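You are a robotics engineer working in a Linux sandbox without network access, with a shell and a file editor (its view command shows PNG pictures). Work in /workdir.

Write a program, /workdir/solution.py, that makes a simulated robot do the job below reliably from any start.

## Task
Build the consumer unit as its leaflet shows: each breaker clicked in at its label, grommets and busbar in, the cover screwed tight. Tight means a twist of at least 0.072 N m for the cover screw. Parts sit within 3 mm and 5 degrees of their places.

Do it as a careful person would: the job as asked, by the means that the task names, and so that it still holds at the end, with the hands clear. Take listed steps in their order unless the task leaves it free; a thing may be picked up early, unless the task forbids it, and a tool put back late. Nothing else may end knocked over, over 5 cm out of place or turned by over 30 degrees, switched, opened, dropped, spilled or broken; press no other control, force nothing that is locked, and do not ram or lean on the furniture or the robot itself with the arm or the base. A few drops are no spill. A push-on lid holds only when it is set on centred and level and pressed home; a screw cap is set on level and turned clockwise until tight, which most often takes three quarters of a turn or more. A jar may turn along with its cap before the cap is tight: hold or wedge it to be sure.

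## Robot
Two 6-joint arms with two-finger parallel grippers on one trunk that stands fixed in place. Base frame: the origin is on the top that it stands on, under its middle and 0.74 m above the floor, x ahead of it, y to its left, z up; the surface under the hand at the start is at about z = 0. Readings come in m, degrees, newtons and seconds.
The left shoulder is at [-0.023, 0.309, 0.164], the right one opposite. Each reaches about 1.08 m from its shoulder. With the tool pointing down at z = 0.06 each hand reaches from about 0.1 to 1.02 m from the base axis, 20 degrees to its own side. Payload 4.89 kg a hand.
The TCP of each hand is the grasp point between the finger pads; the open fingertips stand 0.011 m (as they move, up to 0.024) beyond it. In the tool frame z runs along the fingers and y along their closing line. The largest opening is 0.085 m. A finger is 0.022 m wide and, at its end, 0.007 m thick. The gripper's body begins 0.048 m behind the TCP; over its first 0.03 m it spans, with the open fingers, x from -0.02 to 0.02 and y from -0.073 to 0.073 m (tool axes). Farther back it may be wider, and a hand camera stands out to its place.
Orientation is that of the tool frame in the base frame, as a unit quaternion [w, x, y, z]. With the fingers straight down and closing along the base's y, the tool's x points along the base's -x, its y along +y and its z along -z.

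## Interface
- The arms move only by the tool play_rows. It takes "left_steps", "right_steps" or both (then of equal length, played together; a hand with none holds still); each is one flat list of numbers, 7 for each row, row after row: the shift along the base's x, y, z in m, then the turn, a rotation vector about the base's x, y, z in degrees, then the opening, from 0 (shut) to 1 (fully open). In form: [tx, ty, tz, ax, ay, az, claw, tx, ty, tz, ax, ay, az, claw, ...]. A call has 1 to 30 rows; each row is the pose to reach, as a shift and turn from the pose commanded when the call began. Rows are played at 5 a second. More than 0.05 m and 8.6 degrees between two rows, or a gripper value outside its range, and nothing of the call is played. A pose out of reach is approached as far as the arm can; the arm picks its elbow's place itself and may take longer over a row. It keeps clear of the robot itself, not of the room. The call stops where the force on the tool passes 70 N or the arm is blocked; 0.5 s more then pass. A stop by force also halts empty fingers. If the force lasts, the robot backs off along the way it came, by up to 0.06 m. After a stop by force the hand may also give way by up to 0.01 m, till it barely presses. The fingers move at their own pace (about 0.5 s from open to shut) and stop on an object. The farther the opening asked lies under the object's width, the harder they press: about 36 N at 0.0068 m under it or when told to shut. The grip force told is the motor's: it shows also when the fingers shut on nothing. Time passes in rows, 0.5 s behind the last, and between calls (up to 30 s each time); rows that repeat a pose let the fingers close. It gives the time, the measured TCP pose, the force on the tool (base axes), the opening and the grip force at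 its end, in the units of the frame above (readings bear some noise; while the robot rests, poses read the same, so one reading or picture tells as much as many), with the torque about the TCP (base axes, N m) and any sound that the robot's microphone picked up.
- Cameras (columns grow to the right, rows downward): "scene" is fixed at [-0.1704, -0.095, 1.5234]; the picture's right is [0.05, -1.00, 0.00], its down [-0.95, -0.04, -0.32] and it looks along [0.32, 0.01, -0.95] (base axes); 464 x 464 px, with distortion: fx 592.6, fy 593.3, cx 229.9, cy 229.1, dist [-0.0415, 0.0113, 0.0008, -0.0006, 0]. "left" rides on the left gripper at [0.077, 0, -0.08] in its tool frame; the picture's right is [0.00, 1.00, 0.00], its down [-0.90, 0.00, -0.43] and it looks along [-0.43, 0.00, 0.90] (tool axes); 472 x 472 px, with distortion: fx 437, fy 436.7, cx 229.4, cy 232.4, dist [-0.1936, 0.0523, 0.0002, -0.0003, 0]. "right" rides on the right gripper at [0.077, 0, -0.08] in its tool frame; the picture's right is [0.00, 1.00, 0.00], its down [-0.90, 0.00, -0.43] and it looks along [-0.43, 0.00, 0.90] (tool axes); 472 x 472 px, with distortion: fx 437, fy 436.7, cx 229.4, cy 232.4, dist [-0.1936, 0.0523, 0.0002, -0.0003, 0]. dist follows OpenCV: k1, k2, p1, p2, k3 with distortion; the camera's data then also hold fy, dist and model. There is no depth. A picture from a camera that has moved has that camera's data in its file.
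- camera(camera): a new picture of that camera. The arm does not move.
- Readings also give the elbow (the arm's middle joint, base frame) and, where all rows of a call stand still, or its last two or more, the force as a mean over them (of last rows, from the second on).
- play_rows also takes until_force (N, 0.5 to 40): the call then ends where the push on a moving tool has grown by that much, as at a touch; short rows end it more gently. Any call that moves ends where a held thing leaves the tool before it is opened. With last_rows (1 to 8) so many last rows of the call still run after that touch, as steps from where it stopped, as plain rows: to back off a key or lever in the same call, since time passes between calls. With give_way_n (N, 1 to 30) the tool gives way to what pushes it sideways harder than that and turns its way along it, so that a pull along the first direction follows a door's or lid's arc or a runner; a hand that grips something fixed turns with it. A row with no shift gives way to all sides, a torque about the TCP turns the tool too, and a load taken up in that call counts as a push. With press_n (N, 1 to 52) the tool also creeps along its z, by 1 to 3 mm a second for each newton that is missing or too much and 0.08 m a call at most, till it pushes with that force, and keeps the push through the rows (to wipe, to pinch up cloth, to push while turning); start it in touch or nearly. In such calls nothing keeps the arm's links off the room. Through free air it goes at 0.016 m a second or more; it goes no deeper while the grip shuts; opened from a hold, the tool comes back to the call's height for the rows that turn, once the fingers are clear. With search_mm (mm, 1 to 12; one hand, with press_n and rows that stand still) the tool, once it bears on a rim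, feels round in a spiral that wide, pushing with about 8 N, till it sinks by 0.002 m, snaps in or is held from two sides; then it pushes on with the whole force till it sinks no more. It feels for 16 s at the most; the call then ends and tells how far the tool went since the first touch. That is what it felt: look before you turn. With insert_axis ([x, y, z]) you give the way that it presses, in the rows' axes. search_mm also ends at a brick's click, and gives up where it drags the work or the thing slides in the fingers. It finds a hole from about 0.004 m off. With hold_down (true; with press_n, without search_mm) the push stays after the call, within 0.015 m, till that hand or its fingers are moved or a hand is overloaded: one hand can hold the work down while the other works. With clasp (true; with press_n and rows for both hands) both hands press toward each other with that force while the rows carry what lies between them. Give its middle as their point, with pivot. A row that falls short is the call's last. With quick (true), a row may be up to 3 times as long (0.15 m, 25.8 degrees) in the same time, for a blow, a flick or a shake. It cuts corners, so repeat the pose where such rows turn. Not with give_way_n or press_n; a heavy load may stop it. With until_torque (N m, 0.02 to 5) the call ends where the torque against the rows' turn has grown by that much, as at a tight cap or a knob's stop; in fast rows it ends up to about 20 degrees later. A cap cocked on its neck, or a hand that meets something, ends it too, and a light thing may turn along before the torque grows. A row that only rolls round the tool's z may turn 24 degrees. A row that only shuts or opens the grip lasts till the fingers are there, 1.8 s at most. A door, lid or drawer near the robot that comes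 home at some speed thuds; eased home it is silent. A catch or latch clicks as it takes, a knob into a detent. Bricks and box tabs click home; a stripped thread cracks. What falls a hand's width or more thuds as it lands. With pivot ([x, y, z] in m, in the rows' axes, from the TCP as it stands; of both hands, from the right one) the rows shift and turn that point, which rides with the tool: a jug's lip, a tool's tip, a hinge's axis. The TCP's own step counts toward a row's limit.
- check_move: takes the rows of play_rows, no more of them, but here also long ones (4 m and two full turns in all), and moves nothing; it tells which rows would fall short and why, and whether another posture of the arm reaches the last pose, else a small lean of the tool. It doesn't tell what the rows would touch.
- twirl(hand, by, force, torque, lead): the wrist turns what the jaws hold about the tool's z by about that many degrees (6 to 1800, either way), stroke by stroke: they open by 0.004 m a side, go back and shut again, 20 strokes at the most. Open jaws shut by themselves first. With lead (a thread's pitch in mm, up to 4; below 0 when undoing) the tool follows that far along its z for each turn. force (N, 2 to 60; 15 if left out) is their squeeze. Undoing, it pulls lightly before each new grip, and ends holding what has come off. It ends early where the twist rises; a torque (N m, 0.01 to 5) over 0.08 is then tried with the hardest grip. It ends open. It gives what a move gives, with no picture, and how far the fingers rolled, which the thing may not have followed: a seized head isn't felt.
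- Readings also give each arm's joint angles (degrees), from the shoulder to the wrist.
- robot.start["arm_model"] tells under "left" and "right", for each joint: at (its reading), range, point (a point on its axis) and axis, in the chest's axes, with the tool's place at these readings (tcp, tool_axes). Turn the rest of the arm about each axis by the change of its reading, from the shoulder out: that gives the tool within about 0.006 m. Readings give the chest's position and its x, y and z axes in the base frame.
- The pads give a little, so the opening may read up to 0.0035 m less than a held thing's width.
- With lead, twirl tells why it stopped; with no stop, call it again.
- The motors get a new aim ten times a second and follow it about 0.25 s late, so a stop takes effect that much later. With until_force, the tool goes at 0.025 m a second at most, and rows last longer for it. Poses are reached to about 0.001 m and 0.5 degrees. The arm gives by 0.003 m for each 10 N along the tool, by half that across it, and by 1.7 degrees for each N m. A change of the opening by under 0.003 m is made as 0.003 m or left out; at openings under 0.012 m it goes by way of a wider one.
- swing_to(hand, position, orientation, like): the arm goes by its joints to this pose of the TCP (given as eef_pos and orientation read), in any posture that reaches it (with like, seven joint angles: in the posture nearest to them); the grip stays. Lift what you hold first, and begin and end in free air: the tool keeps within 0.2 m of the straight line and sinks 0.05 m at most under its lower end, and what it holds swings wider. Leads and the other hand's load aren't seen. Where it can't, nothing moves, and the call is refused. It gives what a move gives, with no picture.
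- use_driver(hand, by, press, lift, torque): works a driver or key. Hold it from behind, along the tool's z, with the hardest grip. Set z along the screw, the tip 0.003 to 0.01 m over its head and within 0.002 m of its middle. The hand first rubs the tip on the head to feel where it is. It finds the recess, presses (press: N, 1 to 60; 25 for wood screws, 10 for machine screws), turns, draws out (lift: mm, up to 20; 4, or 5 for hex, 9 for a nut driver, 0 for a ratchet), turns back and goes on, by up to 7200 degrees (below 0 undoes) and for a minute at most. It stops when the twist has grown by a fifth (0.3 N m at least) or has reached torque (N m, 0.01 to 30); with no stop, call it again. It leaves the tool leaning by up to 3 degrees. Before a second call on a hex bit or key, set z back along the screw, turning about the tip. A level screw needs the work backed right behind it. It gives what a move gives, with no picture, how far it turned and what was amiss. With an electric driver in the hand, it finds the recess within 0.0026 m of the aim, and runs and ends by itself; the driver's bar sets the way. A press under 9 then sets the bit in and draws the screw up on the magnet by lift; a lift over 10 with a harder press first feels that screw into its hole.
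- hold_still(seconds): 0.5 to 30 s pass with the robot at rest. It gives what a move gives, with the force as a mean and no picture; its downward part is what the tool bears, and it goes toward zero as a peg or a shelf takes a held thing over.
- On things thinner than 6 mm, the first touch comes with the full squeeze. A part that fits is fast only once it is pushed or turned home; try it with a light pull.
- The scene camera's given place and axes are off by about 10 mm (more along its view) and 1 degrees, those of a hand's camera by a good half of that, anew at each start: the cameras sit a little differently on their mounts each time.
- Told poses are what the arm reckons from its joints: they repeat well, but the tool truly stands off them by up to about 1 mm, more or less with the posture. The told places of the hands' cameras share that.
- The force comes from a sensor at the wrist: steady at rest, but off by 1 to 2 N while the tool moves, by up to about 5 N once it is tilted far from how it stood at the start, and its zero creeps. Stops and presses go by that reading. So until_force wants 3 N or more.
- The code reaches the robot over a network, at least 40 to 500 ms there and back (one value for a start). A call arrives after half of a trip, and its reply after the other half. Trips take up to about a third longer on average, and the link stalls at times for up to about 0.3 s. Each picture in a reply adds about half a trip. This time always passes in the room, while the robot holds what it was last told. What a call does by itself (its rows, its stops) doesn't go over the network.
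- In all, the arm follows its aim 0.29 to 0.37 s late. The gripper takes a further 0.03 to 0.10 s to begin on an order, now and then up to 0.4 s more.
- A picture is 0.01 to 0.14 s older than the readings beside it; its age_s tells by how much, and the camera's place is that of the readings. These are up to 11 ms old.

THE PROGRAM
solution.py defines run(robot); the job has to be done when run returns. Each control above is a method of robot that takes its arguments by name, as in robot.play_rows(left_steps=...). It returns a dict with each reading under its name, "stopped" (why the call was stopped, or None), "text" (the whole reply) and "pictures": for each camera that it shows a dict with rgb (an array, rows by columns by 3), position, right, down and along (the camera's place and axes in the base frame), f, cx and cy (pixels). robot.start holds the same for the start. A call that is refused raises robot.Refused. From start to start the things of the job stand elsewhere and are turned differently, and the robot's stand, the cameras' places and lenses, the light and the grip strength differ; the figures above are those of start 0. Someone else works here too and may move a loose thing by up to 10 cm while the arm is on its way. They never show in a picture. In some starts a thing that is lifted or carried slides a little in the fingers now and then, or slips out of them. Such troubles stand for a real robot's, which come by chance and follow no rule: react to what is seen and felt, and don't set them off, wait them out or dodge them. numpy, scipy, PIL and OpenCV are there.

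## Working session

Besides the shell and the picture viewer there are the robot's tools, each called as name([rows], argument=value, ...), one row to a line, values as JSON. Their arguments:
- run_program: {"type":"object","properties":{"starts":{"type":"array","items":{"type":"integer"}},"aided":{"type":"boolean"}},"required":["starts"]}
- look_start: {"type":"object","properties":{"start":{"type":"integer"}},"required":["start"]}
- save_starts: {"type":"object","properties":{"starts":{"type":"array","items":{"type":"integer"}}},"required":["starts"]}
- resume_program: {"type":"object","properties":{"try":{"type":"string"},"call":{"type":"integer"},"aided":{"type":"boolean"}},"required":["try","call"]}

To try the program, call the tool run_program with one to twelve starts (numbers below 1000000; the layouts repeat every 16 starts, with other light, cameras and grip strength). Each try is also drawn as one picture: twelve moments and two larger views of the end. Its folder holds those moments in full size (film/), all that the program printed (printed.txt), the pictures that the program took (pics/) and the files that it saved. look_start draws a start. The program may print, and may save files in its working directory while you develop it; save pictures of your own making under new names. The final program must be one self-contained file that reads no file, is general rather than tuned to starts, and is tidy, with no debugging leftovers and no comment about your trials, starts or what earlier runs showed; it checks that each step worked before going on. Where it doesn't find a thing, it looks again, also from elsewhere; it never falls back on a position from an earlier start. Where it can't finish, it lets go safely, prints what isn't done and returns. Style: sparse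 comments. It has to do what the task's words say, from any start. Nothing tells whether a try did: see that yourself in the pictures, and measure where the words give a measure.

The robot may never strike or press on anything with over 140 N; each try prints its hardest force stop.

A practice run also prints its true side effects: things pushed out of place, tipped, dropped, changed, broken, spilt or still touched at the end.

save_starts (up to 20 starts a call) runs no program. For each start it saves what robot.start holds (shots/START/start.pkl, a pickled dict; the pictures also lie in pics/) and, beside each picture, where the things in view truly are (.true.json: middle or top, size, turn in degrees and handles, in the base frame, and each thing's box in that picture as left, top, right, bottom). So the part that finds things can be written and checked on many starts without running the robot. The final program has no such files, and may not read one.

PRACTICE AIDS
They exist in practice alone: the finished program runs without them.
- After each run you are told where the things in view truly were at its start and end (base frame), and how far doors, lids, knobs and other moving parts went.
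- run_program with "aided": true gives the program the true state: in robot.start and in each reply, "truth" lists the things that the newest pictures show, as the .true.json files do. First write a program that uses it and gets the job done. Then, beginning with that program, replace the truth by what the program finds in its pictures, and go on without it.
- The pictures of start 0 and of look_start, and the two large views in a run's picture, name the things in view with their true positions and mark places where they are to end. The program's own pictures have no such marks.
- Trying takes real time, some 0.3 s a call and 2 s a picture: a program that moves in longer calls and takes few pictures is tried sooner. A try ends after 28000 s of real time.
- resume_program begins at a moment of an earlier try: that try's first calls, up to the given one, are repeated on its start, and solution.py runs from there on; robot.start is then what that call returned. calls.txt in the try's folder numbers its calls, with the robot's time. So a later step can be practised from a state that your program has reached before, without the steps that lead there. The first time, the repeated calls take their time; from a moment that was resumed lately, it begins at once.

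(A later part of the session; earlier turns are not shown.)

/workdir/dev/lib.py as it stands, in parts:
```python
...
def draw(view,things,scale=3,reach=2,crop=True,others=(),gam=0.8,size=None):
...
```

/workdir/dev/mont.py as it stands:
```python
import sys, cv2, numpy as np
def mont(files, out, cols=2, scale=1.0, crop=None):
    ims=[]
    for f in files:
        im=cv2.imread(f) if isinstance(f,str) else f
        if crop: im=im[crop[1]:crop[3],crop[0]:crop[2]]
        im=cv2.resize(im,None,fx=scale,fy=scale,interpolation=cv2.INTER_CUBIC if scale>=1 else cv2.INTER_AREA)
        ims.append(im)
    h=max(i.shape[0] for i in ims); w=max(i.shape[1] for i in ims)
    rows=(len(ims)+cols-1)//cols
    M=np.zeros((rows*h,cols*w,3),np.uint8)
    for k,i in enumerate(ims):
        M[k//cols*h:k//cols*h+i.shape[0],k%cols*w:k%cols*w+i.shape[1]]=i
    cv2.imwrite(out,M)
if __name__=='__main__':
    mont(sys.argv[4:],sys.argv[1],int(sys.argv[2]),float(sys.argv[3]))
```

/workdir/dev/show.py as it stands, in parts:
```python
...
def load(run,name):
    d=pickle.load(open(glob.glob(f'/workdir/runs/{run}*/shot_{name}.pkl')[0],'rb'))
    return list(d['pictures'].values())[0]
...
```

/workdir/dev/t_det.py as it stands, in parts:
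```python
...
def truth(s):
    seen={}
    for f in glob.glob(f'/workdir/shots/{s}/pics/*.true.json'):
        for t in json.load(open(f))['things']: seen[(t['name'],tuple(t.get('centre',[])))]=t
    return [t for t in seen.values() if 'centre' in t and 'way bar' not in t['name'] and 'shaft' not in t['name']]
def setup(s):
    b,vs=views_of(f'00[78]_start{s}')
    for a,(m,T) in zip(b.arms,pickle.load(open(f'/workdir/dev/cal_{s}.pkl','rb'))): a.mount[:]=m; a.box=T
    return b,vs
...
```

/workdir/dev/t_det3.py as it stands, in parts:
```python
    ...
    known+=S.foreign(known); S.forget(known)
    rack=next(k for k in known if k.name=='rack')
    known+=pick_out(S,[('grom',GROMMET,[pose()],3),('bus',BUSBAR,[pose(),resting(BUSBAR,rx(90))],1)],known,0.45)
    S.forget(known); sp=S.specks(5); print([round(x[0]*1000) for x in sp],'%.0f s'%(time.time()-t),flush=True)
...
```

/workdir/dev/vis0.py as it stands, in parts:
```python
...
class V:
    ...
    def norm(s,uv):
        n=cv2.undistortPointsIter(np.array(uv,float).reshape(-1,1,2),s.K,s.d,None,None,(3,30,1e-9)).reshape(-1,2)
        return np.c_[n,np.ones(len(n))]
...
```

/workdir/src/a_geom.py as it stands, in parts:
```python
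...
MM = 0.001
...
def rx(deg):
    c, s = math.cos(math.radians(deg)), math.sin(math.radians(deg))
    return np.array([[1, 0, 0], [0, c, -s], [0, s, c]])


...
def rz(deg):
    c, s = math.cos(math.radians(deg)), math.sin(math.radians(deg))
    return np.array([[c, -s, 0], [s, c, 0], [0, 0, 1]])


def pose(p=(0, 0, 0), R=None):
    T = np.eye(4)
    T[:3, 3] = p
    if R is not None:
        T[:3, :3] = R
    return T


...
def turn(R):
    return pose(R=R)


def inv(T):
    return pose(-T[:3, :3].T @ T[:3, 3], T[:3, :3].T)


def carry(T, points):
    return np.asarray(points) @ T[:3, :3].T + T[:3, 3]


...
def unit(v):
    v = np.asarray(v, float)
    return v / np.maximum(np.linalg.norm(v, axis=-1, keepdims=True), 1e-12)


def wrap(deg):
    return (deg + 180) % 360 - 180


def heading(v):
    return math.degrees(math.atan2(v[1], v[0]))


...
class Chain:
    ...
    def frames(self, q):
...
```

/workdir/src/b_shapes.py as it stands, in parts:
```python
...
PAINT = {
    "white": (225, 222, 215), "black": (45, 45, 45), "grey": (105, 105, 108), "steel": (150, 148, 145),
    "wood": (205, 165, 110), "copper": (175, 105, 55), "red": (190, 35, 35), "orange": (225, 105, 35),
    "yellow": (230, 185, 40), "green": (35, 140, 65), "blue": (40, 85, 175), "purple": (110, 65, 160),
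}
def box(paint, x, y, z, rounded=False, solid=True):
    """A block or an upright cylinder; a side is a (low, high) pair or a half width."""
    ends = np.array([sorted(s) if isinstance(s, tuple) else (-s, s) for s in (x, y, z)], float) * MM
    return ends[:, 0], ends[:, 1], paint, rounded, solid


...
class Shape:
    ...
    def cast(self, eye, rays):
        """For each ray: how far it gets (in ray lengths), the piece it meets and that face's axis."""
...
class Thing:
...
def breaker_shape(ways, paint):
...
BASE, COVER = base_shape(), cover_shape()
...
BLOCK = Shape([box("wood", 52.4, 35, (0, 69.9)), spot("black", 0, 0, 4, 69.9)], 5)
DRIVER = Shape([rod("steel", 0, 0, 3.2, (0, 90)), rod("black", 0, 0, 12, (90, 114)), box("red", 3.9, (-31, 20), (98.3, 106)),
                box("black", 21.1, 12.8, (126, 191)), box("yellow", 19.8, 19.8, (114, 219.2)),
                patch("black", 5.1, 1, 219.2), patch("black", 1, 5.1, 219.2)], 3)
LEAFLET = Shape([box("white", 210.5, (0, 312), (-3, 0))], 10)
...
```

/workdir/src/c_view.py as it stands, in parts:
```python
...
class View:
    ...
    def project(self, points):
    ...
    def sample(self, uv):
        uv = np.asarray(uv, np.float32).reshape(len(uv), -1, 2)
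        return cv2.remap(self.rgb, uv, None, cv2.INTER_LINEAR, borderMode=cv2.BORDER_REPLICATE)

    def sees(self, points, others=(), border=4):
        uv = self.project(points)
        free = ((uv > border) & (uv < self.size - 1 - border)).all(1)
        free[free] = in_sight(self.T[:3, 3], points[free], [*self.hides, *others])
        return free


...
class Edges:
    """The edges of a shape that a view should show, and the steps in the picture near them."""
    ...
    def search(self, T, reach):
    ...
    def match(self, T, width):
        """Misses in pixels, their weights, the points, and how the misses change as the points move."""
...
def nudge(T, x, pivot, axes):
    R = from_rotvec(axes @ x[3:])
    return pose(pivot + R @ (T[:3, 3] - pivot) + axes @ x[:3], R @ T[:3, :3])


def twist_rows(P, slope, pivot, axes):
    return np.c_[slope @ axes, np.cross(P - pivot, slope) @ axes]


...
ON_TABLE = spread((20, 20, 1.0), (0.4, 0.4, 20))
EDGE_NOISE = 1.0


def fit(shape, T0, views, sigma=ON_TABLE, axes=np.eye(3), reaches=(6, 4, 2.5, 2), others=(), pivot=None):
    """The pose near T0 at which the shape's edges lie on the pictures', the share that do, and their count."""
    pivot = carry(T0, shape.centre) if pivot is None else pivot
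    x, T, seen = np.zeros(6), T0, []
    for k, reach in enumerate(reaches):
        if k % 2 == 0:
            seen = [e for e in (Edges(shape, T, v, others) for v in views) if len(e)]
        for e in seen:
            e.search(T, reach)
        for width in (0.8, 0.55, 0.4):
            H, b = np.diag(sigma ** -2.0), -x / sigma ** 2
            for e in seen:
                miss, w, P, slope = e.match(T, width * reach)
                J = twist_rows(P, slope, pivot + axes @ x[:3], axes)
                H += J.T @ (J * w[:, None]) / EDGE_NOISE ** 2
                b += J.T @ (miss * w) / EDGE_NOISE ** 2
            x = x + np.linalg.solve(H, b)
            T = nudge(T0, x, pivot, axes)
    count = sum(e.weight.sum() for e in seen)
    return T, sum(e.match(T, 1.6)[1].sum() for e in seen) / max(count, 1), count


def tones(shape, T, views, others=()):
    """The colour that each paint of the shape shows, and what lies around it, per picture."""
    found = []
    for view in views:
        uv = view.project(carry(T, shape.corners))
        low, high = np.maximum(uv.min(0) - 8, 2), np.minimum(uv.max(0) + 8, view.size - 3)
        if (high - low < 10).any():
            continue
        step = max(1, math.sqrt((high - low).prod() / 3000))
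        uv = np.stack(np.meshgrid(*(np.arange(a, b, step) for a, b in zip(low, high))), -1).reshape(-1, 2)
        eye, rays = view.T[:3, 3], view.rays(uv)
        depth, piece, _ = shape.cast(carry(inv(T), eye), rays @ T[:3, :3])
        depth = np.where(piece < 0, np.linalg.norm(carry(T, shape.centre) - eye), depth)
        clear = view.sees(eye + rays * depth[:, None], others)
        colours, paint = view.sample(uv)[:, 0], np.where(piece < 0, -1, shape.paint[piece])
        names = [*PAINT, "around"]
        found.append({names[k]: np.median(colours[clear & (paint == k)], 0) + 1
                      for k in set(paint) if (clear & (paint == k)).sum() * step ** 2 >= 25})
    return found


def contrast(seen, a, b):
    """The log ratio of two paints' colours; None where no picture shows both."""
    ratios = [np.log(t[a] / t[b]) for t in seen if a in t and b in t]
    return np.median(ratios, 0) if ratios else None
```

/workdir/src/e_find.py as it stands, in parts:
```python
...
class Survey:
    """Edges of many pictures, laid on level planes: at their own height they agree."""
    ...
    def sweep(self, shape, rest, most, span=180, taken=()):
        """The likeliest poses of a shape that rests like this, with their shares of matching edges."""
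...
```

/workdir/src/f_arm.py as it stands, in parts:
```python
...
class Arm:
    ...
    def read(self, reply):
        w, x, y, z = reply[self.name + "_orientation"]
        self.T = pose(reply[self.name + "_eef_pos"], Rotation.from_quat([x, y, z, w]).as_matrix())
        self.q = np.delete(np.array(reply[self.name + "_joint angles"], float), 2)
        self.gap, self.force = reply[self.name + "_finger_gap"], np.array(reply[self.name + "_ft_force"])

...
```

View /workdir/v/a.png

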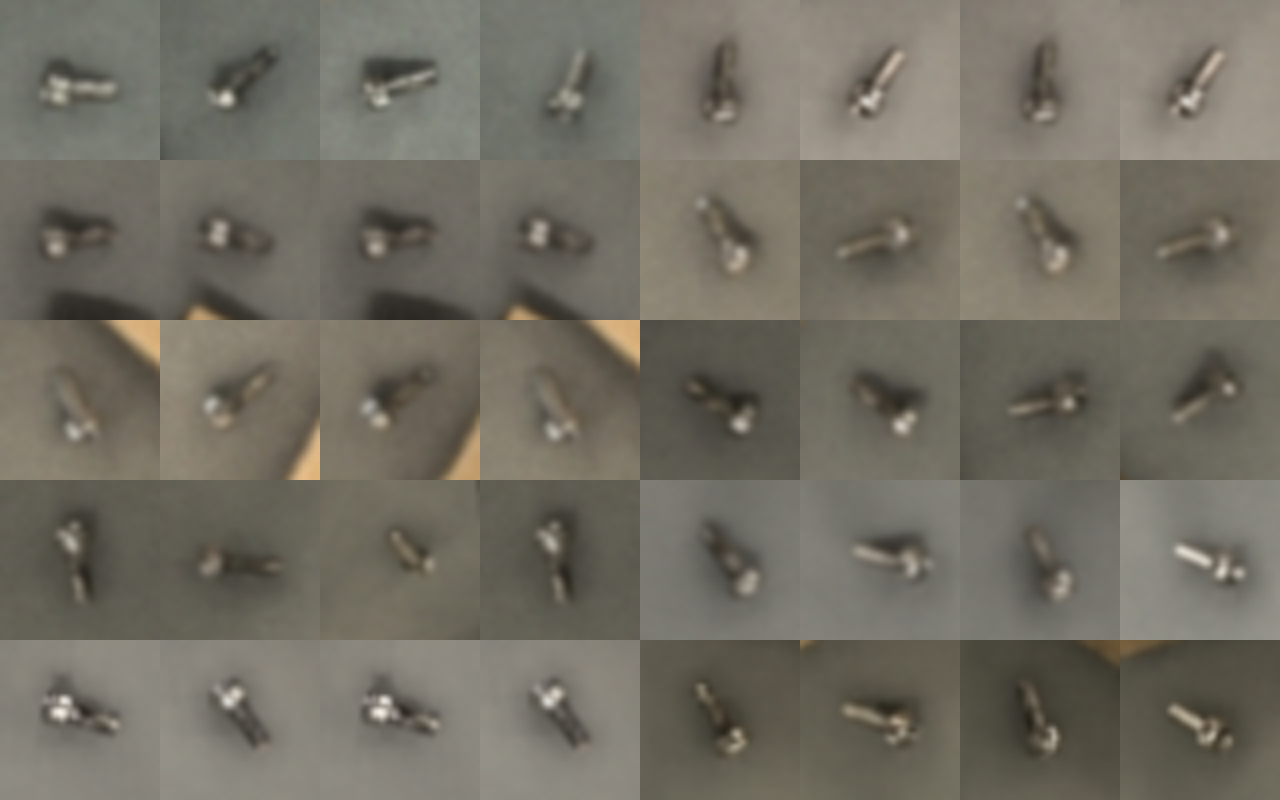

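```bash
cd /workdir/dev; export OMP_NUM_THREADS=1 OPENBLAS_NUM_THREADS=1; cat > t_x.py <<'E'
from t_det import *
for s in range(16):
    b,vs=setup(s); print(s,[round(np.mean([v.grain for v in vs if v.arm is a]),1) for a in b.arms],[round(np.mean([v.rgb.mean() for v in vs if v.arm is a])) for a in b.arms],np.round((b.arms[0].box-b.arms[1].box)[:3,3]*1000,1), [np.round(a.box[2,3]*1000,1) for a in b.arms])
b,vs=setup(1); B1=breaker_shape(1,None)
ims=[]
for t in truth(1):
    if t['name'] in('fan breaker','hob breaker','oven breaker'):
        T=pose([*t['centre'][:2],0],rz(t['yaw'])); T,sc,n=fit(B1,T,vs); print(t['name'],sc,n,T[:3,3]-t['centre'])
        L=sorted([v for v in vs if v.sees(np.array([t['centre']]),border=30)[0]],key=lambda v:np.linalg.norm(v.T[:3,3]-T[:3,3]))
        ims+=[draw(v,[(B1,T)],size=300) for v in L[:4]]; print([v.arm.name for v in L])
mont(ims,'/workdir/v/a.png',4)
E
python3 t_x.py
```

```text
0 [np.float64(1.2), np.float64(1.6)] [123, 116] [-2.  2.  1.] [np.float64(0.7), np.float64(-0.3)]
1 [np.float64(1.9), np.float64(1.5)] [118, 107] [ 2.4 -2.   0. ] [np.float64(0.1), np.float64(0.1)]
2 [np.float64(1.5), np.float64(1.6)] [131, 124] [-0.8  1.   0.6] [np.float64(0.2), np.float64(-0.4)]
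3 [np.float64(1.7), np.float64(1.7)] [124, 131] [-0.5 -1.   0.5] [np.float64(0.3), np.float64(-0.2)]
4 [np.float64(1.6), np.float64(1.9)] [126, 139] [-0.3  0.5  0.7] [np.float64(1.2), np.float64(0.5)]
5 [np.float64(1.3), np.float64(1.3)] [113, 120] [-1.7 -0.2 -0.2] [np.float64(-0.2), np.float64(0.0)]
6 [np.float64(1.6), np.float64(1.9)] [134, 144] [0.9 0.2 0.8] [np.float64(0.7), np.float64(-0.1)]
7 [np.float64(1.6), np.float64(1.2)] [114, 117] [-0.2  0.8  0.2] [np.float64(0.3), np.float64(0.1)]
8 [np.float64(1.9), np.float64(1.6)] [120, 136] [-0.7  1.6  1.4] [np.float64(0.9), np.float64(-0.5)]
9 [np.float64(1.6), np.float64(1.5)] [106, 119] [ 0.3  0.2 -0.7] [np.float64(-0.1), np.float64(0.5)]
10 [np.float64(1.3), np.float64(1.6)] [132, 135] [ 0.2 -0.5 -0.5] [np.float64(-0.2), np.float64(0.3)]
11 [np.float64(1.3), np.float64(1.3)] [130, 140] [ 0.7  0.  -0.3] [np.float64(0.8), np.float64(1.1)]
12 [np.float64(1.3), np.float64(2.0)] [138, 137] [0.5 1.3 0.7] [np.float64(0.9), np.float64(0.2)]
13 [np.float64(1.2), np.float64(1.6)] [114, 129] [-0.2  0.6  0.7] [np.float64(0.8), np.float64(0.1)]
14 [np.float64(1.2), np.float64(1.8)] [110, 123] [-0.9 -0.4  0.6] [np.float64(0.8), np.float64(0.2)]
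15 [np.float64(1.5), np.float64(1.3)] [107, 109] [-1.7  0.   0.8] [np.float64(0.4), np.float64(-0.4)]
oven breaker 0.4551127739922012 957.5999999999999 [-0.00186281  0.00120815 -0.04169461]
['right', 'right', 'right', 'right']
hob breaker 0.4631134529312281 2105.0 [ 0.00020147  0.00058604 -0.03976986]
['left', 'right', 'right', 'right', 'right', 'left', 'right', 'left', 'left', 'left', 'right']
fan breaker 0.48675102423159977 1336.2 [ 2.08338348e-05  5.56272405e-04 -4.15480166e-02]
['right', 'right', 'right', 'right', 'right', 'left']
```

View /workdir/v/a.png

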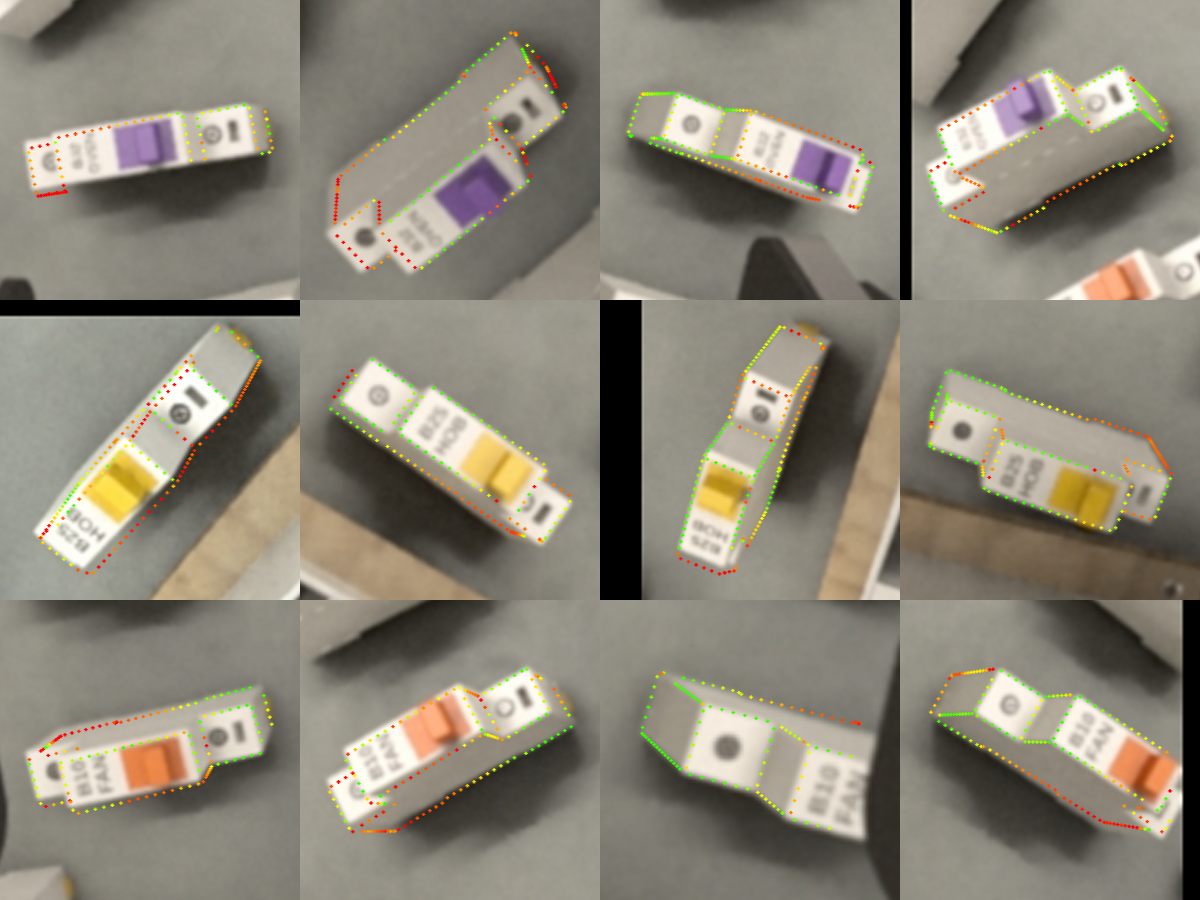

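```bash
cd /workdir && python3 - <<'E'
s=open('src/c_view.py').read()
a=s.index('def fit(shape'); b=s.index('def tones(')
s=s[:a]+'''def fit(shape, T0, views, sigma=ON_TABLE, axes=np.eye(3), reaches=(6, 4, 2.5, 2), others=(), pivot=None, slack=0.7):
    """The pose near T0 at which the shape's edges lie on the pictures', the share that do, and their count.

    Each picture may have been taken some slack (mm) off its told place."""
    pivot = carry(T0, shape.centre) if pivot is None else pivot
    views = [v for v in views if v.frames(carry(T0, shape.corners))]
    sigma = np.r_[sigma, np.full(3 * len(views), slack * MM + 1e-6)]
    x, T, seen = np.zeros(len(sigma)), T0, []

    def shown(i):
        return pose(x[6 + 3 * i:9 + 3 * i]) @ T

    for k, reach in enumerate(reaches):
        if k % 2 == 0:
            seen = [(i, e) for i, e in enumerate(Edges(shape, T, v, others) for v in views) if len(e)]
        for i, e in seen:
            e.search(shown(i), reach)
        for width in (0.8, 0.55, 0.4):
            H, b = np.diag(sigma ** -2.0), -x / sigma ** 2
            for i, e in seen:
                miss, w, P, slope = e.match(shown(i), width * reach)
                J, own = np.c_[twist_rows(P, slope, pivot + axes @ x[:3], axes), slope], np.r_[:6, 6 + 3 * i:9 + 3 * i]
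                H[np.ix_(own, own)] += J.T @ (J * w[:, None])
                b[own] += J.T @ (miss * w)
            x = x + np.linalg.solve(H, b)
            T = nudge(T0, x[:6], pivot, axes)
    count = sum(e.weight.sum() for _, e in seen)
    return T, sum(e.match(shown(i), 1.6)[1].sum() for i, e in seen) / max(count, 1), count


'''+s[b:]
s=s.replace("EDGE_NOISE = 1.0\n","")
s=s.replace('''    def sees(self, points''','''    def frames(self, points):
        """Whether the patch that these points span reaches into the picture."""
        uv = self.project(points)
        return bool((uv.max(0) > 0).all() and (uv.min(0) < self.size).all())

    def sees(self, points''')
open('src/c_view.py','w').write(s)
s=open('dev/t_det3.py').read()
s=s.replace("    rack=next(k for k in known if k.name=='rack')\n","")
open('dev/t_det3.py','w').write(s)
E
cd dev; export OMP_NUM_THREADS=1 OPENBLAS_NUM_THREADS=1; (python3 t_det3.py 0 1 2 3 4 5 6 7 > o1 2>&1 & python3 t_det3.py 8 9 10 11 12 13 14 15 > o2 2>&1; wait); cat o1 o2 | sed 's/B1://g;s/0\././g'; python3 mont.py ../v/a.png 2 1 $(for i in $(seq 0 15); do echo ../v/sp$i.png; done)
```

```text
0 leaf:.79 /.70 | cover:.83 /.64 | rack:.85 /.00 | holder:.84 /.00 | block:.73 /.00 | .83 .81 .81 .80 .77 .76 B2:.73 B2:.72 /.53 | grom:.80 grom:.77 grom:.68 bus:.60 /.51 | [89, 67, 60, 57, 49] 38 s
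1 leaf:.74 /.72 | cover:.82 /.64 | rack:.84 /.00 | holder:.82 /.39 | block:.71 /.36 | .80 B2:.80 .80 .78 .76 B2:.75 .75 .73 /.51 | grom:.76 grom:.74 grom:.67 bus:.60 /.48 | [103, 74, 51, 42, 36] 38 s
2 leaf:.79 /.64 | cover:.83 /.67 | rack:.82 /.00 | holder:.86 /.00 | block:.77 /.00 | .83 .81 .79 B2:.77 B2:.76 .73 .73 .73 /.59 | grom:.82 bus:.67 grom:.50 /.48 | [107, 102, 80, 60, 50] 34 s
3 leaf:.73 /.72 | cover:.81 /.65 | rack:.83 /.00 | holder:.79 /.00 | block:.72 /.29 | .80 .79 .78 B2:.76 .76 B2:.76 .73 .71 /.60 | grom:.73 grom:.73 grom:.67 bus:.58 /.46 | [69, 62, 58, 47, 44] 38 s
4 leaf:.81 /.74 | cover:.80 /.64 | rack:.84 /.00 | holder:.81 /.00 | block:.70 /.00 | .79 .78 .77 .76 .76 B2:.74 .74 B2:.69 /.56 | grom:.76 grom:.75 grom:.69 bus:.58 /.46 | [78, 74, 46, 31, 30] 40 s
5 leaf:.75 /.72 | cover:.78 /.57 | rack:.83 /.00 | holder:.81 /.00 | block:.70 /.31 | .80 .79 .79 .78 B2:.77 .76 B2:.74 .72 /.59 | grom:.78 grom:.75 grom:.74 bus:.63 /.48 | [110, 96, 64, 47, 47] 37 s
6 leaf:.77 /.66 | cover:.84 /.62 | rack:.85 /.00 | holder:.85 /.00 | block:.76 /.36 | .78 .77 .77 B2:.77 .76 .73 B2:.68 .63 /.54 | grom:.85 grom:.76 grom:.75 bus:.63 /.50 | [106, 103, 88, 36, 36] 39 s
7 leaf:.81 /.75 | cover:.79 /.56 | rack:.84 /.00 | holder:.81 /.00 | block:.73 /.00 | .79 .79 .78 B2:.75 .73 B2:.72 .72 .69 /.51 | grom:.78 grom:.77 grom:.68 bus:.57 /.49 | [71, 62, 46, 45, 38] 40 s
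8 leaf:.78 /.76 | cover:.80 /.60 | rack:.83 /.00 | holder:.78 /.00 | block:.73 /.25 | .81 .80 .79 B2:.77 B2:.75 .74 .73 .70 /.57 | grom:.81 grom:.80 grom:.80 bus:.71 /.58 | [68, 61, 59, 54, 35] 38 s
9 leaf:.77 /.71 | cover:.81 /.62 | rack:.82 /.00 | holder:.82 /.00 | block:.76 /.00 | .81 .80 .79 .78 B2:.76 .75 B2:.75 .68 /.56 | grom:.79 grom:.76 grom:.74 bus:.73 /.56 | [96, 74, 70, 69, 46] 39 s
10 leaf:.58 /.56 | cover:.74 /.65 |  /.46 | holder:.62 /.44 | block:.75 /.35 | .82 B2:.81 .81 .80 B2:.79 .78 .78 .78 /.48 | grom:.77 grom:.51 grom:.51 bus:.46 /.45 | [70, 56, 55, 53, 52] 34 s
11 leaf:.76 /.76 | cover:.83 /.63 | rack:.86 /.00 | holder:.84 /.00 | block:.74 /.24 | .82 .81 .81 .79 B2:.77 .77 B2:.76 .73 /.53 | grom:.83 grom:.76 grom:.73 bus:.69 /.39 | [92, 84, 67, 33, 31] 36 s
12 leaf:.77 /.75 | cover:.84 /.67 | rack:.85 /.00 | holder:.86 /.00 | block:.74 /.25 | .81 .80 B2:.79 .79 B2:.76 .72 .71 .71 /.53 | grom:.85 grom:.82 grom:.78 bus:.65 /.53 | [116, 88, 65, 38, 37] 39 s
13 leaf:.81 /.77 | cover:.83 /.61 | rack:.73 /.00 | holder:.82 /.00 | block:.75 /.46 | .81 .80 .80 B2:.79 .78 .75 B2:.75 .71 /.64 | grom:.85 grom:.81 /.44 | [119, 84, 82, 44, 38] 36 s
14 leaf:.81 /.74 | cover:.79 /.59 | rack:.84 /.00 | holder:.82 /.00 | block:.74 /.22 | .79 .78 .77 B2:.75 .74 .73 B2:.69 .66 /.55 | grom:.77 grom:.76 grom:.73 bus:.60 /.54 | [98, 86, 52, 31, 29] 39 s
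15 leaf:.72 /.55 | cover:.80 /.61 | rack:.82 /.00 | holder:.81 /.34 | block:.70 /.30 | .81 .79 .78 .77 B2:.77 .77 .76 B2:.74 /.54 | grom:.82 grom:.79 grom:.73 bus:.60 /.44 | [96, 91, 66, 60, 44] 37 s
```

View /workdir/v/a.png

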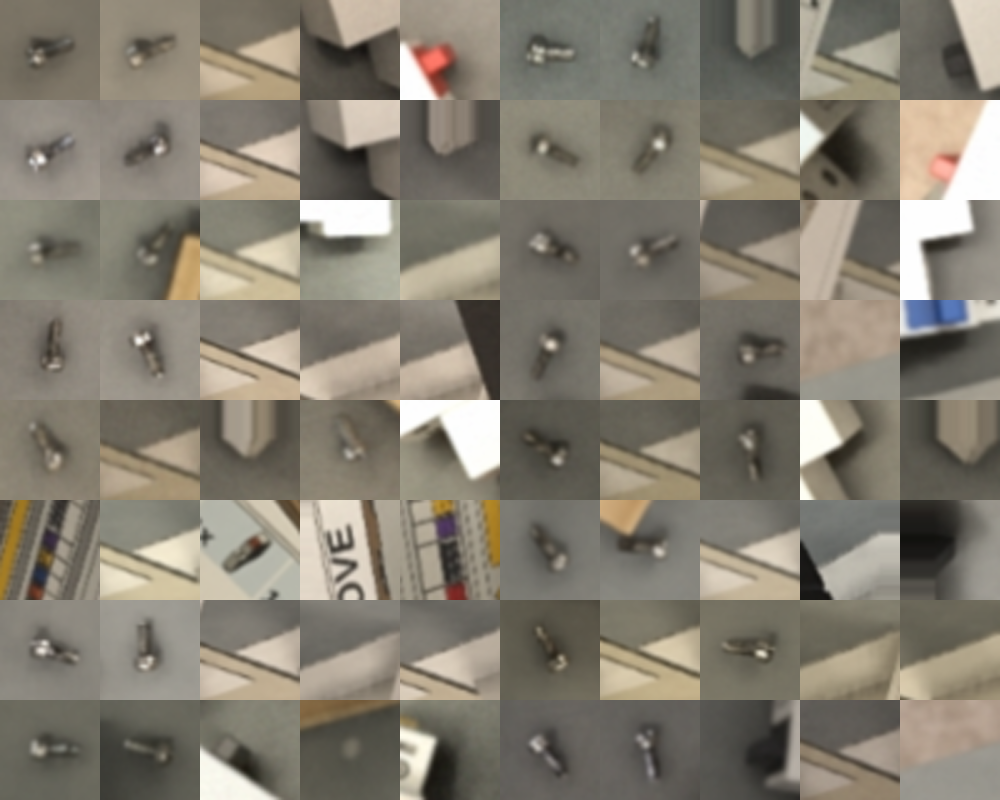

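```bash
cd /workdir/dev; export OMP_NUM_THREADS=1 OPENBLAS_NUM_THREADS=1; cat > t_x.py <<'E'
from t_det import *
for s in range(16):
    K,_=pickle.load(open(f'inv_{s}.pkl','rb')); T=dict(K)['leaf']; print(s,np.round(carry(T,LEAFLET.centre),3),round(heading(T[:3,0])),[(t['centre'],t['yaw'],t['size']) for t in truth(s) if 'leaf' in t['name']])
s=10;b,vs=setup(s); y0=b.arms[0].box[1,3]
S=Survey(vs,(-0.06,y0-0.58),(0.7,y0+0.62))
for sc,T in S.sweep(LEAFLET,pose((0,0,.005),rx(55)),8,taken=[Thing('b',BASE,b.arms[0].box)]):
    T,s2,n=fit(LEAFLET,T,vs); print(round(sc,2),round(s2,2),round(n),np.round(carry(T,LEAFLET.centre),3),round(heading(T[:3,0])))
E
python3 t_x.py
```

```text
0 [0.594 0.085 0.133] -86 [([0.6, 0.086, 0.133], -86.0, [0.42, 0.193, 0.265])]
1 [0.579 0.129 0.133] -91 []
2 [0.572 0.021 0.133] -90 [([0.579, 0.022, 0.133], -90.0, [0.42, 0.193, 0.265])]
3 [0.587 0.11  0.132] -95 [([0.593, 0.1, 0.133], -95.0, [0.42, 0.193, 0.265])]
4 [0.609 0.016 0.134] -93 [([0.614, 0.016, 0.133], -92.0, [0.42, 0.193, 0.265])]
5 [0.563 0.084 0.133] -88 [([0.57, 0.082, 0.133], -88.0, [0.42, 0.193, 0.265])]
6 [0.607 0.042 0.132] -93 []
7 [0.606 0.016 0.133] -90 []
8 [0.595 0.147 0.133] -95 []
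9 [0.596 0.105 0.132] -88 [([0.602, 0.105, 0.133], -88.0, [0.42, 0.193, 0.265])]
10 [0.137 0.121 0.132] 90 [([0.561, 0.027, 0.133], -89.0, [0.42, 0.193, 0.265])]
11 [0.606 0.086 0.133] -93 [([0.61, 0.075, 0.133], -93.0, [0.42, 0.193, 0.265])]
12 [0.597 0.122 0.133] -91 []
13 [0.607 0.016 0.133] -90 [([0.614, 0.015, 0.133], -90.0, [0.42, 0.193, 0.265])]
14 [ 0.606 -0.16   0.133] -89 [([0.612, -0.16, 0.133], -89.0, [0.42, 0.193, 0.265])]
15 [0.557 0.076 0.133] -91 [([0.564, 0.064, 0.133], -91.0, [0.42, 0.193, 0.265])]
0.42 0.56 731 [0.137 0.155 0.132] 90
0.41 0.58 775 [0.138 0.122 0.132] 90
0.4 0.42 1317 [0.318 0.158 0.133] -90
0.4 0.43 1372 [0.318 0.138 0.133] -90
0.4 0.54 761 [0.137 0.167 0.132] 90
0.4 0.59 732 [0.137 0.138 0.133] 90
0.4 0.43 1372 [0.318 0.124 0.132] -90
0.39 0.58 763 [0.137 0.109 0.132] 90
```

```bash
cd /workdir/dev; export OMP_NUM_THREADS=1 OPENBLAS_NUM_THREADS=1; cat > t_x.py <<'E'
from t_det import *
from scipy.optimize import linear_sum_assignment
def tint(ratio):
    hue = ratio - ratio.mean()
    return np.r_[hue / max(0.25, np.linalg.norm(hue)), np.clip(ratio.mean(), -0.8, 0)]
def name_paints(ratios, paints):
    wanted = [tint(np.log(np.divide(PAINT[p], PAINT["white"]))) for p in paints]
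    cost = np.linalg.norm(np.array([tint(r) for r in ratios])[:, None] - wanted, axis=2)
    r,c=linear_sum_assignment(cost); m=cost.copy(); m[np.array(paints)[c][:,None]==np.array(paints)]=9
    print('  cost %.2f margin %.2f'%(cost[r,c].max(),(m.min(1)-cost[r,c]).min()),end='')
    return [paints[k] for k in c]
N={'oven':'purple','hob ':'yellow','sock':'blue','fan ':'orange','ligh':'green','blan':'white','main':'red','eart':'black'}
SH={w:breaker_shape(w,'red') for w in (1,2)}
for s in map(int,sys.argv[1:]):
    b,vs=setup(s); K,_=pickle.load(open(f'inv_{s}.pkl','rb')); tr=truth(s); print(s,end='')
    others=[Thing(n,{'B1':breaker_shape(1,None),'B2':breaker_shape(2,None),'block':BLOCK,'box':BASE,'drv':DRIVER}[n],T) for n,T in K if n in('B1','B2','block','box','drv')]
    for w,paints in ((1,['purple','yellow','blue','orange','green','white']),(2,['red','black'])):
        R=[];L=[];G=[]
        for t in others:
            if t.name==f'B{w}':
                o=[(contrast(tones(SH[w],t.T@turn(rz(a)),vs,[x for x in others if x is not t]),'red','white'),a) for a in (0,180)]
                o=sorted(o,key=lambda x:-np.linalg.norm(x[0]-x[0].mean())+min(x[0].mean(),0)); R.append(o[0][0]); k=min(tr,key=lambda q:np.linalg.norm(q['centre']-t.middle)); L.append(N.get(k['name'][:4]) if np.linalg.norm(k['centre']-t.middle)<.02 else None)
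                sc=[fit(breaker_shape(w,L[-1] or 'red'),t.T@turn(rz(a)),vs,reaches=(3,2))[1] for _,a in o] if w==2 else None
                if w==2: print(' ',L[-1],np.round(o[0][0],1),np.round(o[1][0],1),np.round(sc,2),end='')
                elif L[-1] not in(None,'white') and abs(wrap(heading((t.T@turn(rz(o[0][1])))[:3,0])-k['yaw']))>5: print(' FLIP',L[-1],end='')
        P=name_paints(R,paints); print('' if all(l in(None,p) for l,p in zip(L,P)) else (L,P),end='')
    B=b.arms[0].box; R=[]
    for x in np.arange(-81,82,18)*MM:
        P=carry(B,[(x,.072,.044),(x,.072,.0505)]); r=[np.log(np.divide(*(v.sample(v.project(P))[:,0]+1))) for v in vs if v.sees(P,[Thing('',BASE,B)]).all() and unit(v.T[:3,3]-P[0])@B[:3,1]<-0.3]
        R.append(np.median(r,0))
    print(''.join(p[0] for p in name_paints(R,['red','red','black','black','purple','yellow','blue','orange','green','white'])))
E
(python3 t_x.py 0 1 2 3 4 5 6 7 > o1 2>&1 & python3 t_x.py 8 9 10 11 12 13 14 15 > o2 2>&1; wait); cat o1 o2
```

```text
0  cost 0.73 margin -0.03  black [-1.7 -1.8 -1.9] [-1.  -1.  -1.1] [0.72 0.66]  red [-0.5 -1.1 -1.3] [-0.6 -0.6 -0.8] [0.67 0.61]  cost 0.79 margin -0.27  cost 0.28 margin 0.23rrbbpybogw
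1  cost 0.78 margin -0.04  black [-1.4 -1.4 -1.3] [-0.7 -0.7 -0.7] [0.8  0.69]  red [-0.3 -0.9 -1. ] [-0.6 -0.6 -0.7] [0.75 0.73]  cost 0.17 margin 0.93  cost 0.43 margin 0.08rrbbpybogw
2  cost 0.80 margin -0.08  red [-0.4 -1.3 -1.4] [-1. -1. -1.] [0.77 0.74]  black [-2.  -2.2 -2.2] [-1.1 -1.1 -1.2] [0.74 0.67]  cost 0.60 margin -0.04  cost 0.22 margin 0.25rrbbpybogw
3  cost 0.66 margin -0.02  red [-0.1 -0.7 -0.8] [-0.2 -0.4 -0.6] [0.76 0.72]  black [-1.7 -1.8 -1.9] [-1.  -1.1 -1.2] [0.74 0.67]  cost 0.72 margin -0.11  cost 0.26 margin 0.18rrbbpybogw
4  cost 0.58 margin 0.03  black [-1.6 -1.6 -1.6] [-0.7 -0.7 -0.8] [0.71 0.59]  red [-0.  -0.5 -0.6] [-0.4 -0.4 -0.5] [0.69 0.67]  cost 0.49 margin 0.71  cost 0.27 margin 0.23rrbbpybogw
5  cost 0.59 margin 0.01  black [-1.5 -1.5 -1.5] [-0.6 -0.6 -0.7] [0.76 0.62]  red [-0.4 -1.3 -1.3] [-0.6 -0.5 -0.6] [0.73 0.62]  cost 0.14 margin 0.85  cost 0.23 margin 0.16rrbbpybogw
6  cost 0.76 margin -0.03  black [-1.4 -1.4 -1.4] [-0.8 -0.9 -1. ] [0.77 0.72]  red [-0.1 -0.6 -0.6] [-0.2 -0.3 -0.3] [0.65 0.63]  cost 0.39 margin 0.46  cost 0.41 margin 0.12rrbbpybogw
7  cost 0.80 margin 0.00  black [-1.1 -1.1 -1.1] [-0.6 -0.6 -0.7] [0.74 0.72]  red [-0.6 -1.2 -1.3] [-1.  -1.  -1.1] [0.67 0.6 ]  cost 0.14 margin 0.97  cost 0.28 margin 0.21rrbbpybogw
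8  cost 0.61 margin 0.04  red [-1.4 -1.7 -1.8] [-0.3 -1.  -1.1] [0.72 0.76]  black [-1.6 -1.8 -1.9] [-0.9 -1.1 -1.2] [0.7  0.62]  cost 0.84 margin -0.36  cost 0.28 margin 0.26rrbbpybogw
9  cost 0.75 margin -0.07  black [-1. -1. -1.] [-0.8 -0.8 -0.8] [0.73 0.71]  red [-0.8 -1.3 -1.5] [-0.6 -0.7 -0.9] [0.72 0.64]  cost 0.24 margin 0.82  cost 0.39 margin 0.24rrbbpybogw
10  cost 0.76 margin -0.05  red [-0.3 -1.2 -1.2] [-0.5 -0.6 -0.6] [0.77 0.73]  black [-0.6 -0.6 -0.6] [0.5 0.5 0.6] [0.74 0.6 ]  cost 0.20 margin 0.96  cost 0.20 margin 0.21rrbbpybogw
11  cost 0.70 margin -0.07  black [-1.5 -1.5 -1.5] [-0.6 -0.6 -0.7] [0.75 0.63]  red [-0.3 -1.1 -1.1] [-0.5 -0.5 -0.6] [0.73 0.69]  cost 0.11 margin 0.92  cost 0.22 margin 0.20rrbbpybogw
12  cost 0.78 margin -0.07  red [ 0.  -0.5 -0.5] [0.1 0.3 0.3] [0.74 0.67]  black [-0.9 -0.9 -0.9] [-0.7 -0.7 -0.8] [0.75 0.74]  cost 0.46 margin 0.69  cost 0.39 margin 0.19rrbbpybogw
13  cost 0.61 margin -0.00  black [-1.2 -1.2 -1.3] [-0.6 -0.6 -0.6] [0.78 0.77]  red [-0.2 -0.7 -0.9] [-0.5 -0.5 -0.7] [0.76 0.72]  cost 0.32 margin 0.64  cost 0.41 margin 0.24rrbbpybogw
14  cost 0.72 margin -0.04  black [-1.  -1.1 -1.1] [-0.8 -0.7 -0.8] [0.74 0.72]  red [ 0.1 -0.6 -0.7] [0.3 0.5 0.6] [0.66 0.56]  cost 0.41 margin 0.42  cost 0.26 margin 0.23rrbbpybogw
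15  cost 0.81 margin -0.05  black [-1.5 -1.4 -1.5] [-0.4 -0.4 -0.5] [0.75 0.65]  red [-0.1 -0.8 -0.8] [0.1 0.2 0.2] [0.7  0.63]  cost 0.24 margin 0.88  cost 0.17 margin 0.21rrbbpybogw
```

```bash
cd /workdir && python3 - <<'E'
s=open('src/c_view.py').read()
s=s.replace('''    """The colour that each paint of the shape shows, and what lies around it, per picture."""''','''    """The colour that each paint shows on the shape's upper faces, and what lies around it, per picture."""''')
s=s.replace("depth, piece, _ = shape.cast(carry(inv(T), eye), rays @ T[:3, :3])","depth, piece, axis = shape.cast(carry(inv(T), eye), rays @ T[:3, :3])")
s=s.replace("clear = view.sees(eye + rays * depth[:, None], others)","clear = view.sees(eye + rays * depth[:, None], others) & ((piece < 0) | (axis == np.abs(T[2, :3]).argmax()))")
s=s.replace("(clear & (paint == k)).sum() * step ** 2 >= 25","(clear & (paint == k)).sum() * step ** 2 >= 20")
s+='''

def tint(ratio):
    hue = ratio - ratio.mean()
    return np.r_[hue / max(0.3, np.linalg.norm(hue)), 0.5 * np.clip(ratio.mean(), -1.5, 0)]


def unlikeness(ratio, paint):
    """How far a colour, given as a log ratio to white, is from a paint."""
    if ratio is None:
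        return 1.0
    return float(np.linalg.norm(tint(ratio) - tint(0.8 * np.log(np.divide(PAINT[paint], PAINT["white"])))))
'''
open('src/c_view.py','w').write(s)
E
cd dev; export OMP_NUM_THREADS=1 OPENBLAS_NUM_THREADS=1; cat > t_x.py <<'E'
from t_det import *
from scipy.optimize import linear_sum_assignment
N={'oven':'purple','hob ':'yellow','sock':'blue','fan ':'orange','ligh':'green','blan':'white','main':'red','eart':'black'}
SH={w:breaker_shape(w,'red') for w in (1,2)}
ALL={}
for s in map(int,sys.argv[1:]):
    b,vs=setup(s); K,_=pickle.load(open(f'inv_{s}.pkl','rb')); tr=truth(s); print(s,end='')
    others=[Thing(n,{'B1':breaker_shape(1,None),'B2':breaker_shape(2,None),'block':BLOCK,'box':BASE,'drv':DRIVER}[n],T) for n,T in K if n in('B1','B2','block','box','drv')]
    for w,paints in ((1,['purple','yellow','blue','orange','green','white']),(2,['red','black'])):
        C=[];RR=[]
        for t in others:
            if t.name==f'B{w}':
                o=[contrast(tones(SH[w],t.T@turn(rz(a)),vs,[x for x in others if x is not t]),'red','white') for a in (0,180)]; RR.append(o)
                C.append([[unlikeness(r,p) for r in o] for p in paints])
        C=np.array(C); cost=C.min(2)
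        if w==1: cost[:,-1]=C[:,-1].max(1)
        r,c=linear_sum_assignment(cost); m=cost.copy(); m[r,c]=9
        for i,j in zip(r,c): ALL.setdefault(paints[j],[]).append(RR[i][C[i,j].argmin()])
        print('  cost %.2f margin %.2f flip %.2f'%(cost[r,c].max(),(m.min(1)-cost[r,c]).min(),min(np.ptp(C[i,j]) for i,j in zip(r,c) if paints[j]!='white')),end='')
    print()
for p in ALL: print(p,np.round(np.mean(ALL[p],0),2),np.round(np.std(ALL[p],0),2),np.round(np.log(np.divide(PAINT[p], PAINT["white"])),2))
E
(python3 t_x.py 0 1 2 3 4 5 6 7 > o1 2>&1 & python3 t_x.py 8 9 10 11 12 13 14 15 > o2 2>&1; wait); cat o1 o2
```

```text
0  cost 0.45 margin 0.26 flip 0.59  cost 0.31 margin 0.32 flip 0.03
1  cost 0.33 margin 0.25 flip 0.79  cost 0.22 margin 0.33 flip 0.13
2  cost 0.38 margin 0.25 flip 0.74  cost 0.24 margin 0.12 flip 0.08
3  cost 0.52 margin 0.25 flip 0.58  cost 0.33 margin 0.53 flip 0.31
4  cost 0.38 margin 0.26 flip 0.72  cost 0.39 margin 0.18 flip 0.27
5  cost 0.30 margin 0.24 flip 0.82  cost 0.18 margin 0.41 flip 0.22
6  cost 0.41 margin 0.24 flip 0.71  cost 0.42 margin 0.27 flip 0.02
7  cost 0.31 margin 0.22 flip 0.78  cost 0.23 margin 0.18 flip 0.26
orange [-0.  -0.5 -0.9] [0.02 0.05 0.09] [ 0.   -0.75 -1.82]
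purple [-0.42 -0.68 -0.25] [0.07 0.09 0.03] [-0.72 -1.23 -0.3 ]
yellow [ 0.02 -0.09 -0.75] [0.01 0.03 0.15] [ 0.02 -0.18 -1.68]
blue [-0.65 -0.47 -0.14] [0.14 0.09 0.04] [-1.73 -0.96 -0.21]
green [-0.78 -0.29 -0.7 ] [0.07 0.05 0.05] [-1.86 -0.46 -1.2 ]
white [0.   0.01 0.01] [0.   0.   0.01] [0. 0. 0.]
black [-1.09 -1.1  -1.11] [0.14 0.14 0.12] [-1.61 -1.6  -1.56]
red [-0.14 -0.78 -0.87] [0.08 0.24 0.23] [-0.17 -1.85 -1.82]
8  cost 0.47 margin 0.23 flip 0.57  cost 0.35 margin 0.28 flip 0.31
9  cost 0.42 margin 0.25 flip 0.67  cost 0.20 margin 0.41 flip 0.09
10  cost 0.38 margin 0.25 flip 0.74  cost 0.25 margin 0.29 flip 0.39
11  cost 0.35 margin 0.28 flip 0.72  cost 0.25 margin 0.19 flip 0.27
12  cost 0.36 margin 0.24 flip 0.71  cost 0.29 margin 0.36 flip 0.06
13  cost 0.35 margin 0.25 flip 0.71  cost 0.33 margin 0.34 flip 0.26
14  cost 0.37 margin 0.23 flip 0.69  cost 0.26 margin 0.42 flip 0.09
15  cost 0.29 margin 0.26 flip 0.80  cost 0.23 margin 0.41 flip 0.40
white [0.01 0.01 0.01] [0.01 0.01 0.01] [0. 0. 0.]
blue [-0.73 -0.5  -0.14] [0.12 0.09 0.06] [-1.73 -0.96 -0.21]
yellow [ 0.02 -0.08 -0.78] [0.01 0.04 0.13] [ 0.02 -0.18 -1.68]
green [-0.8  -0.31 -0.72] [0.03 0.03 0.03] [-1.86 -0.46 -1.2 ]
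purple [-0.42 -0.64 -0.26] [0.1  0.14 0.08] [-0.72 -1.23 -0.3 ]
orange [-0.   -0.48 -0.89] [0.01 0.05 0.07] [ 0.   -0.75 -1.82]
red [-0.15 -0.85 -0.94] [0.06 0.18 0.19] [-0.17 -1.85 -1.82]
black [-1.08 -1.1  -1.11] [0.17 0.18 0.17] [-1.61 -1.6  -1.56]
```

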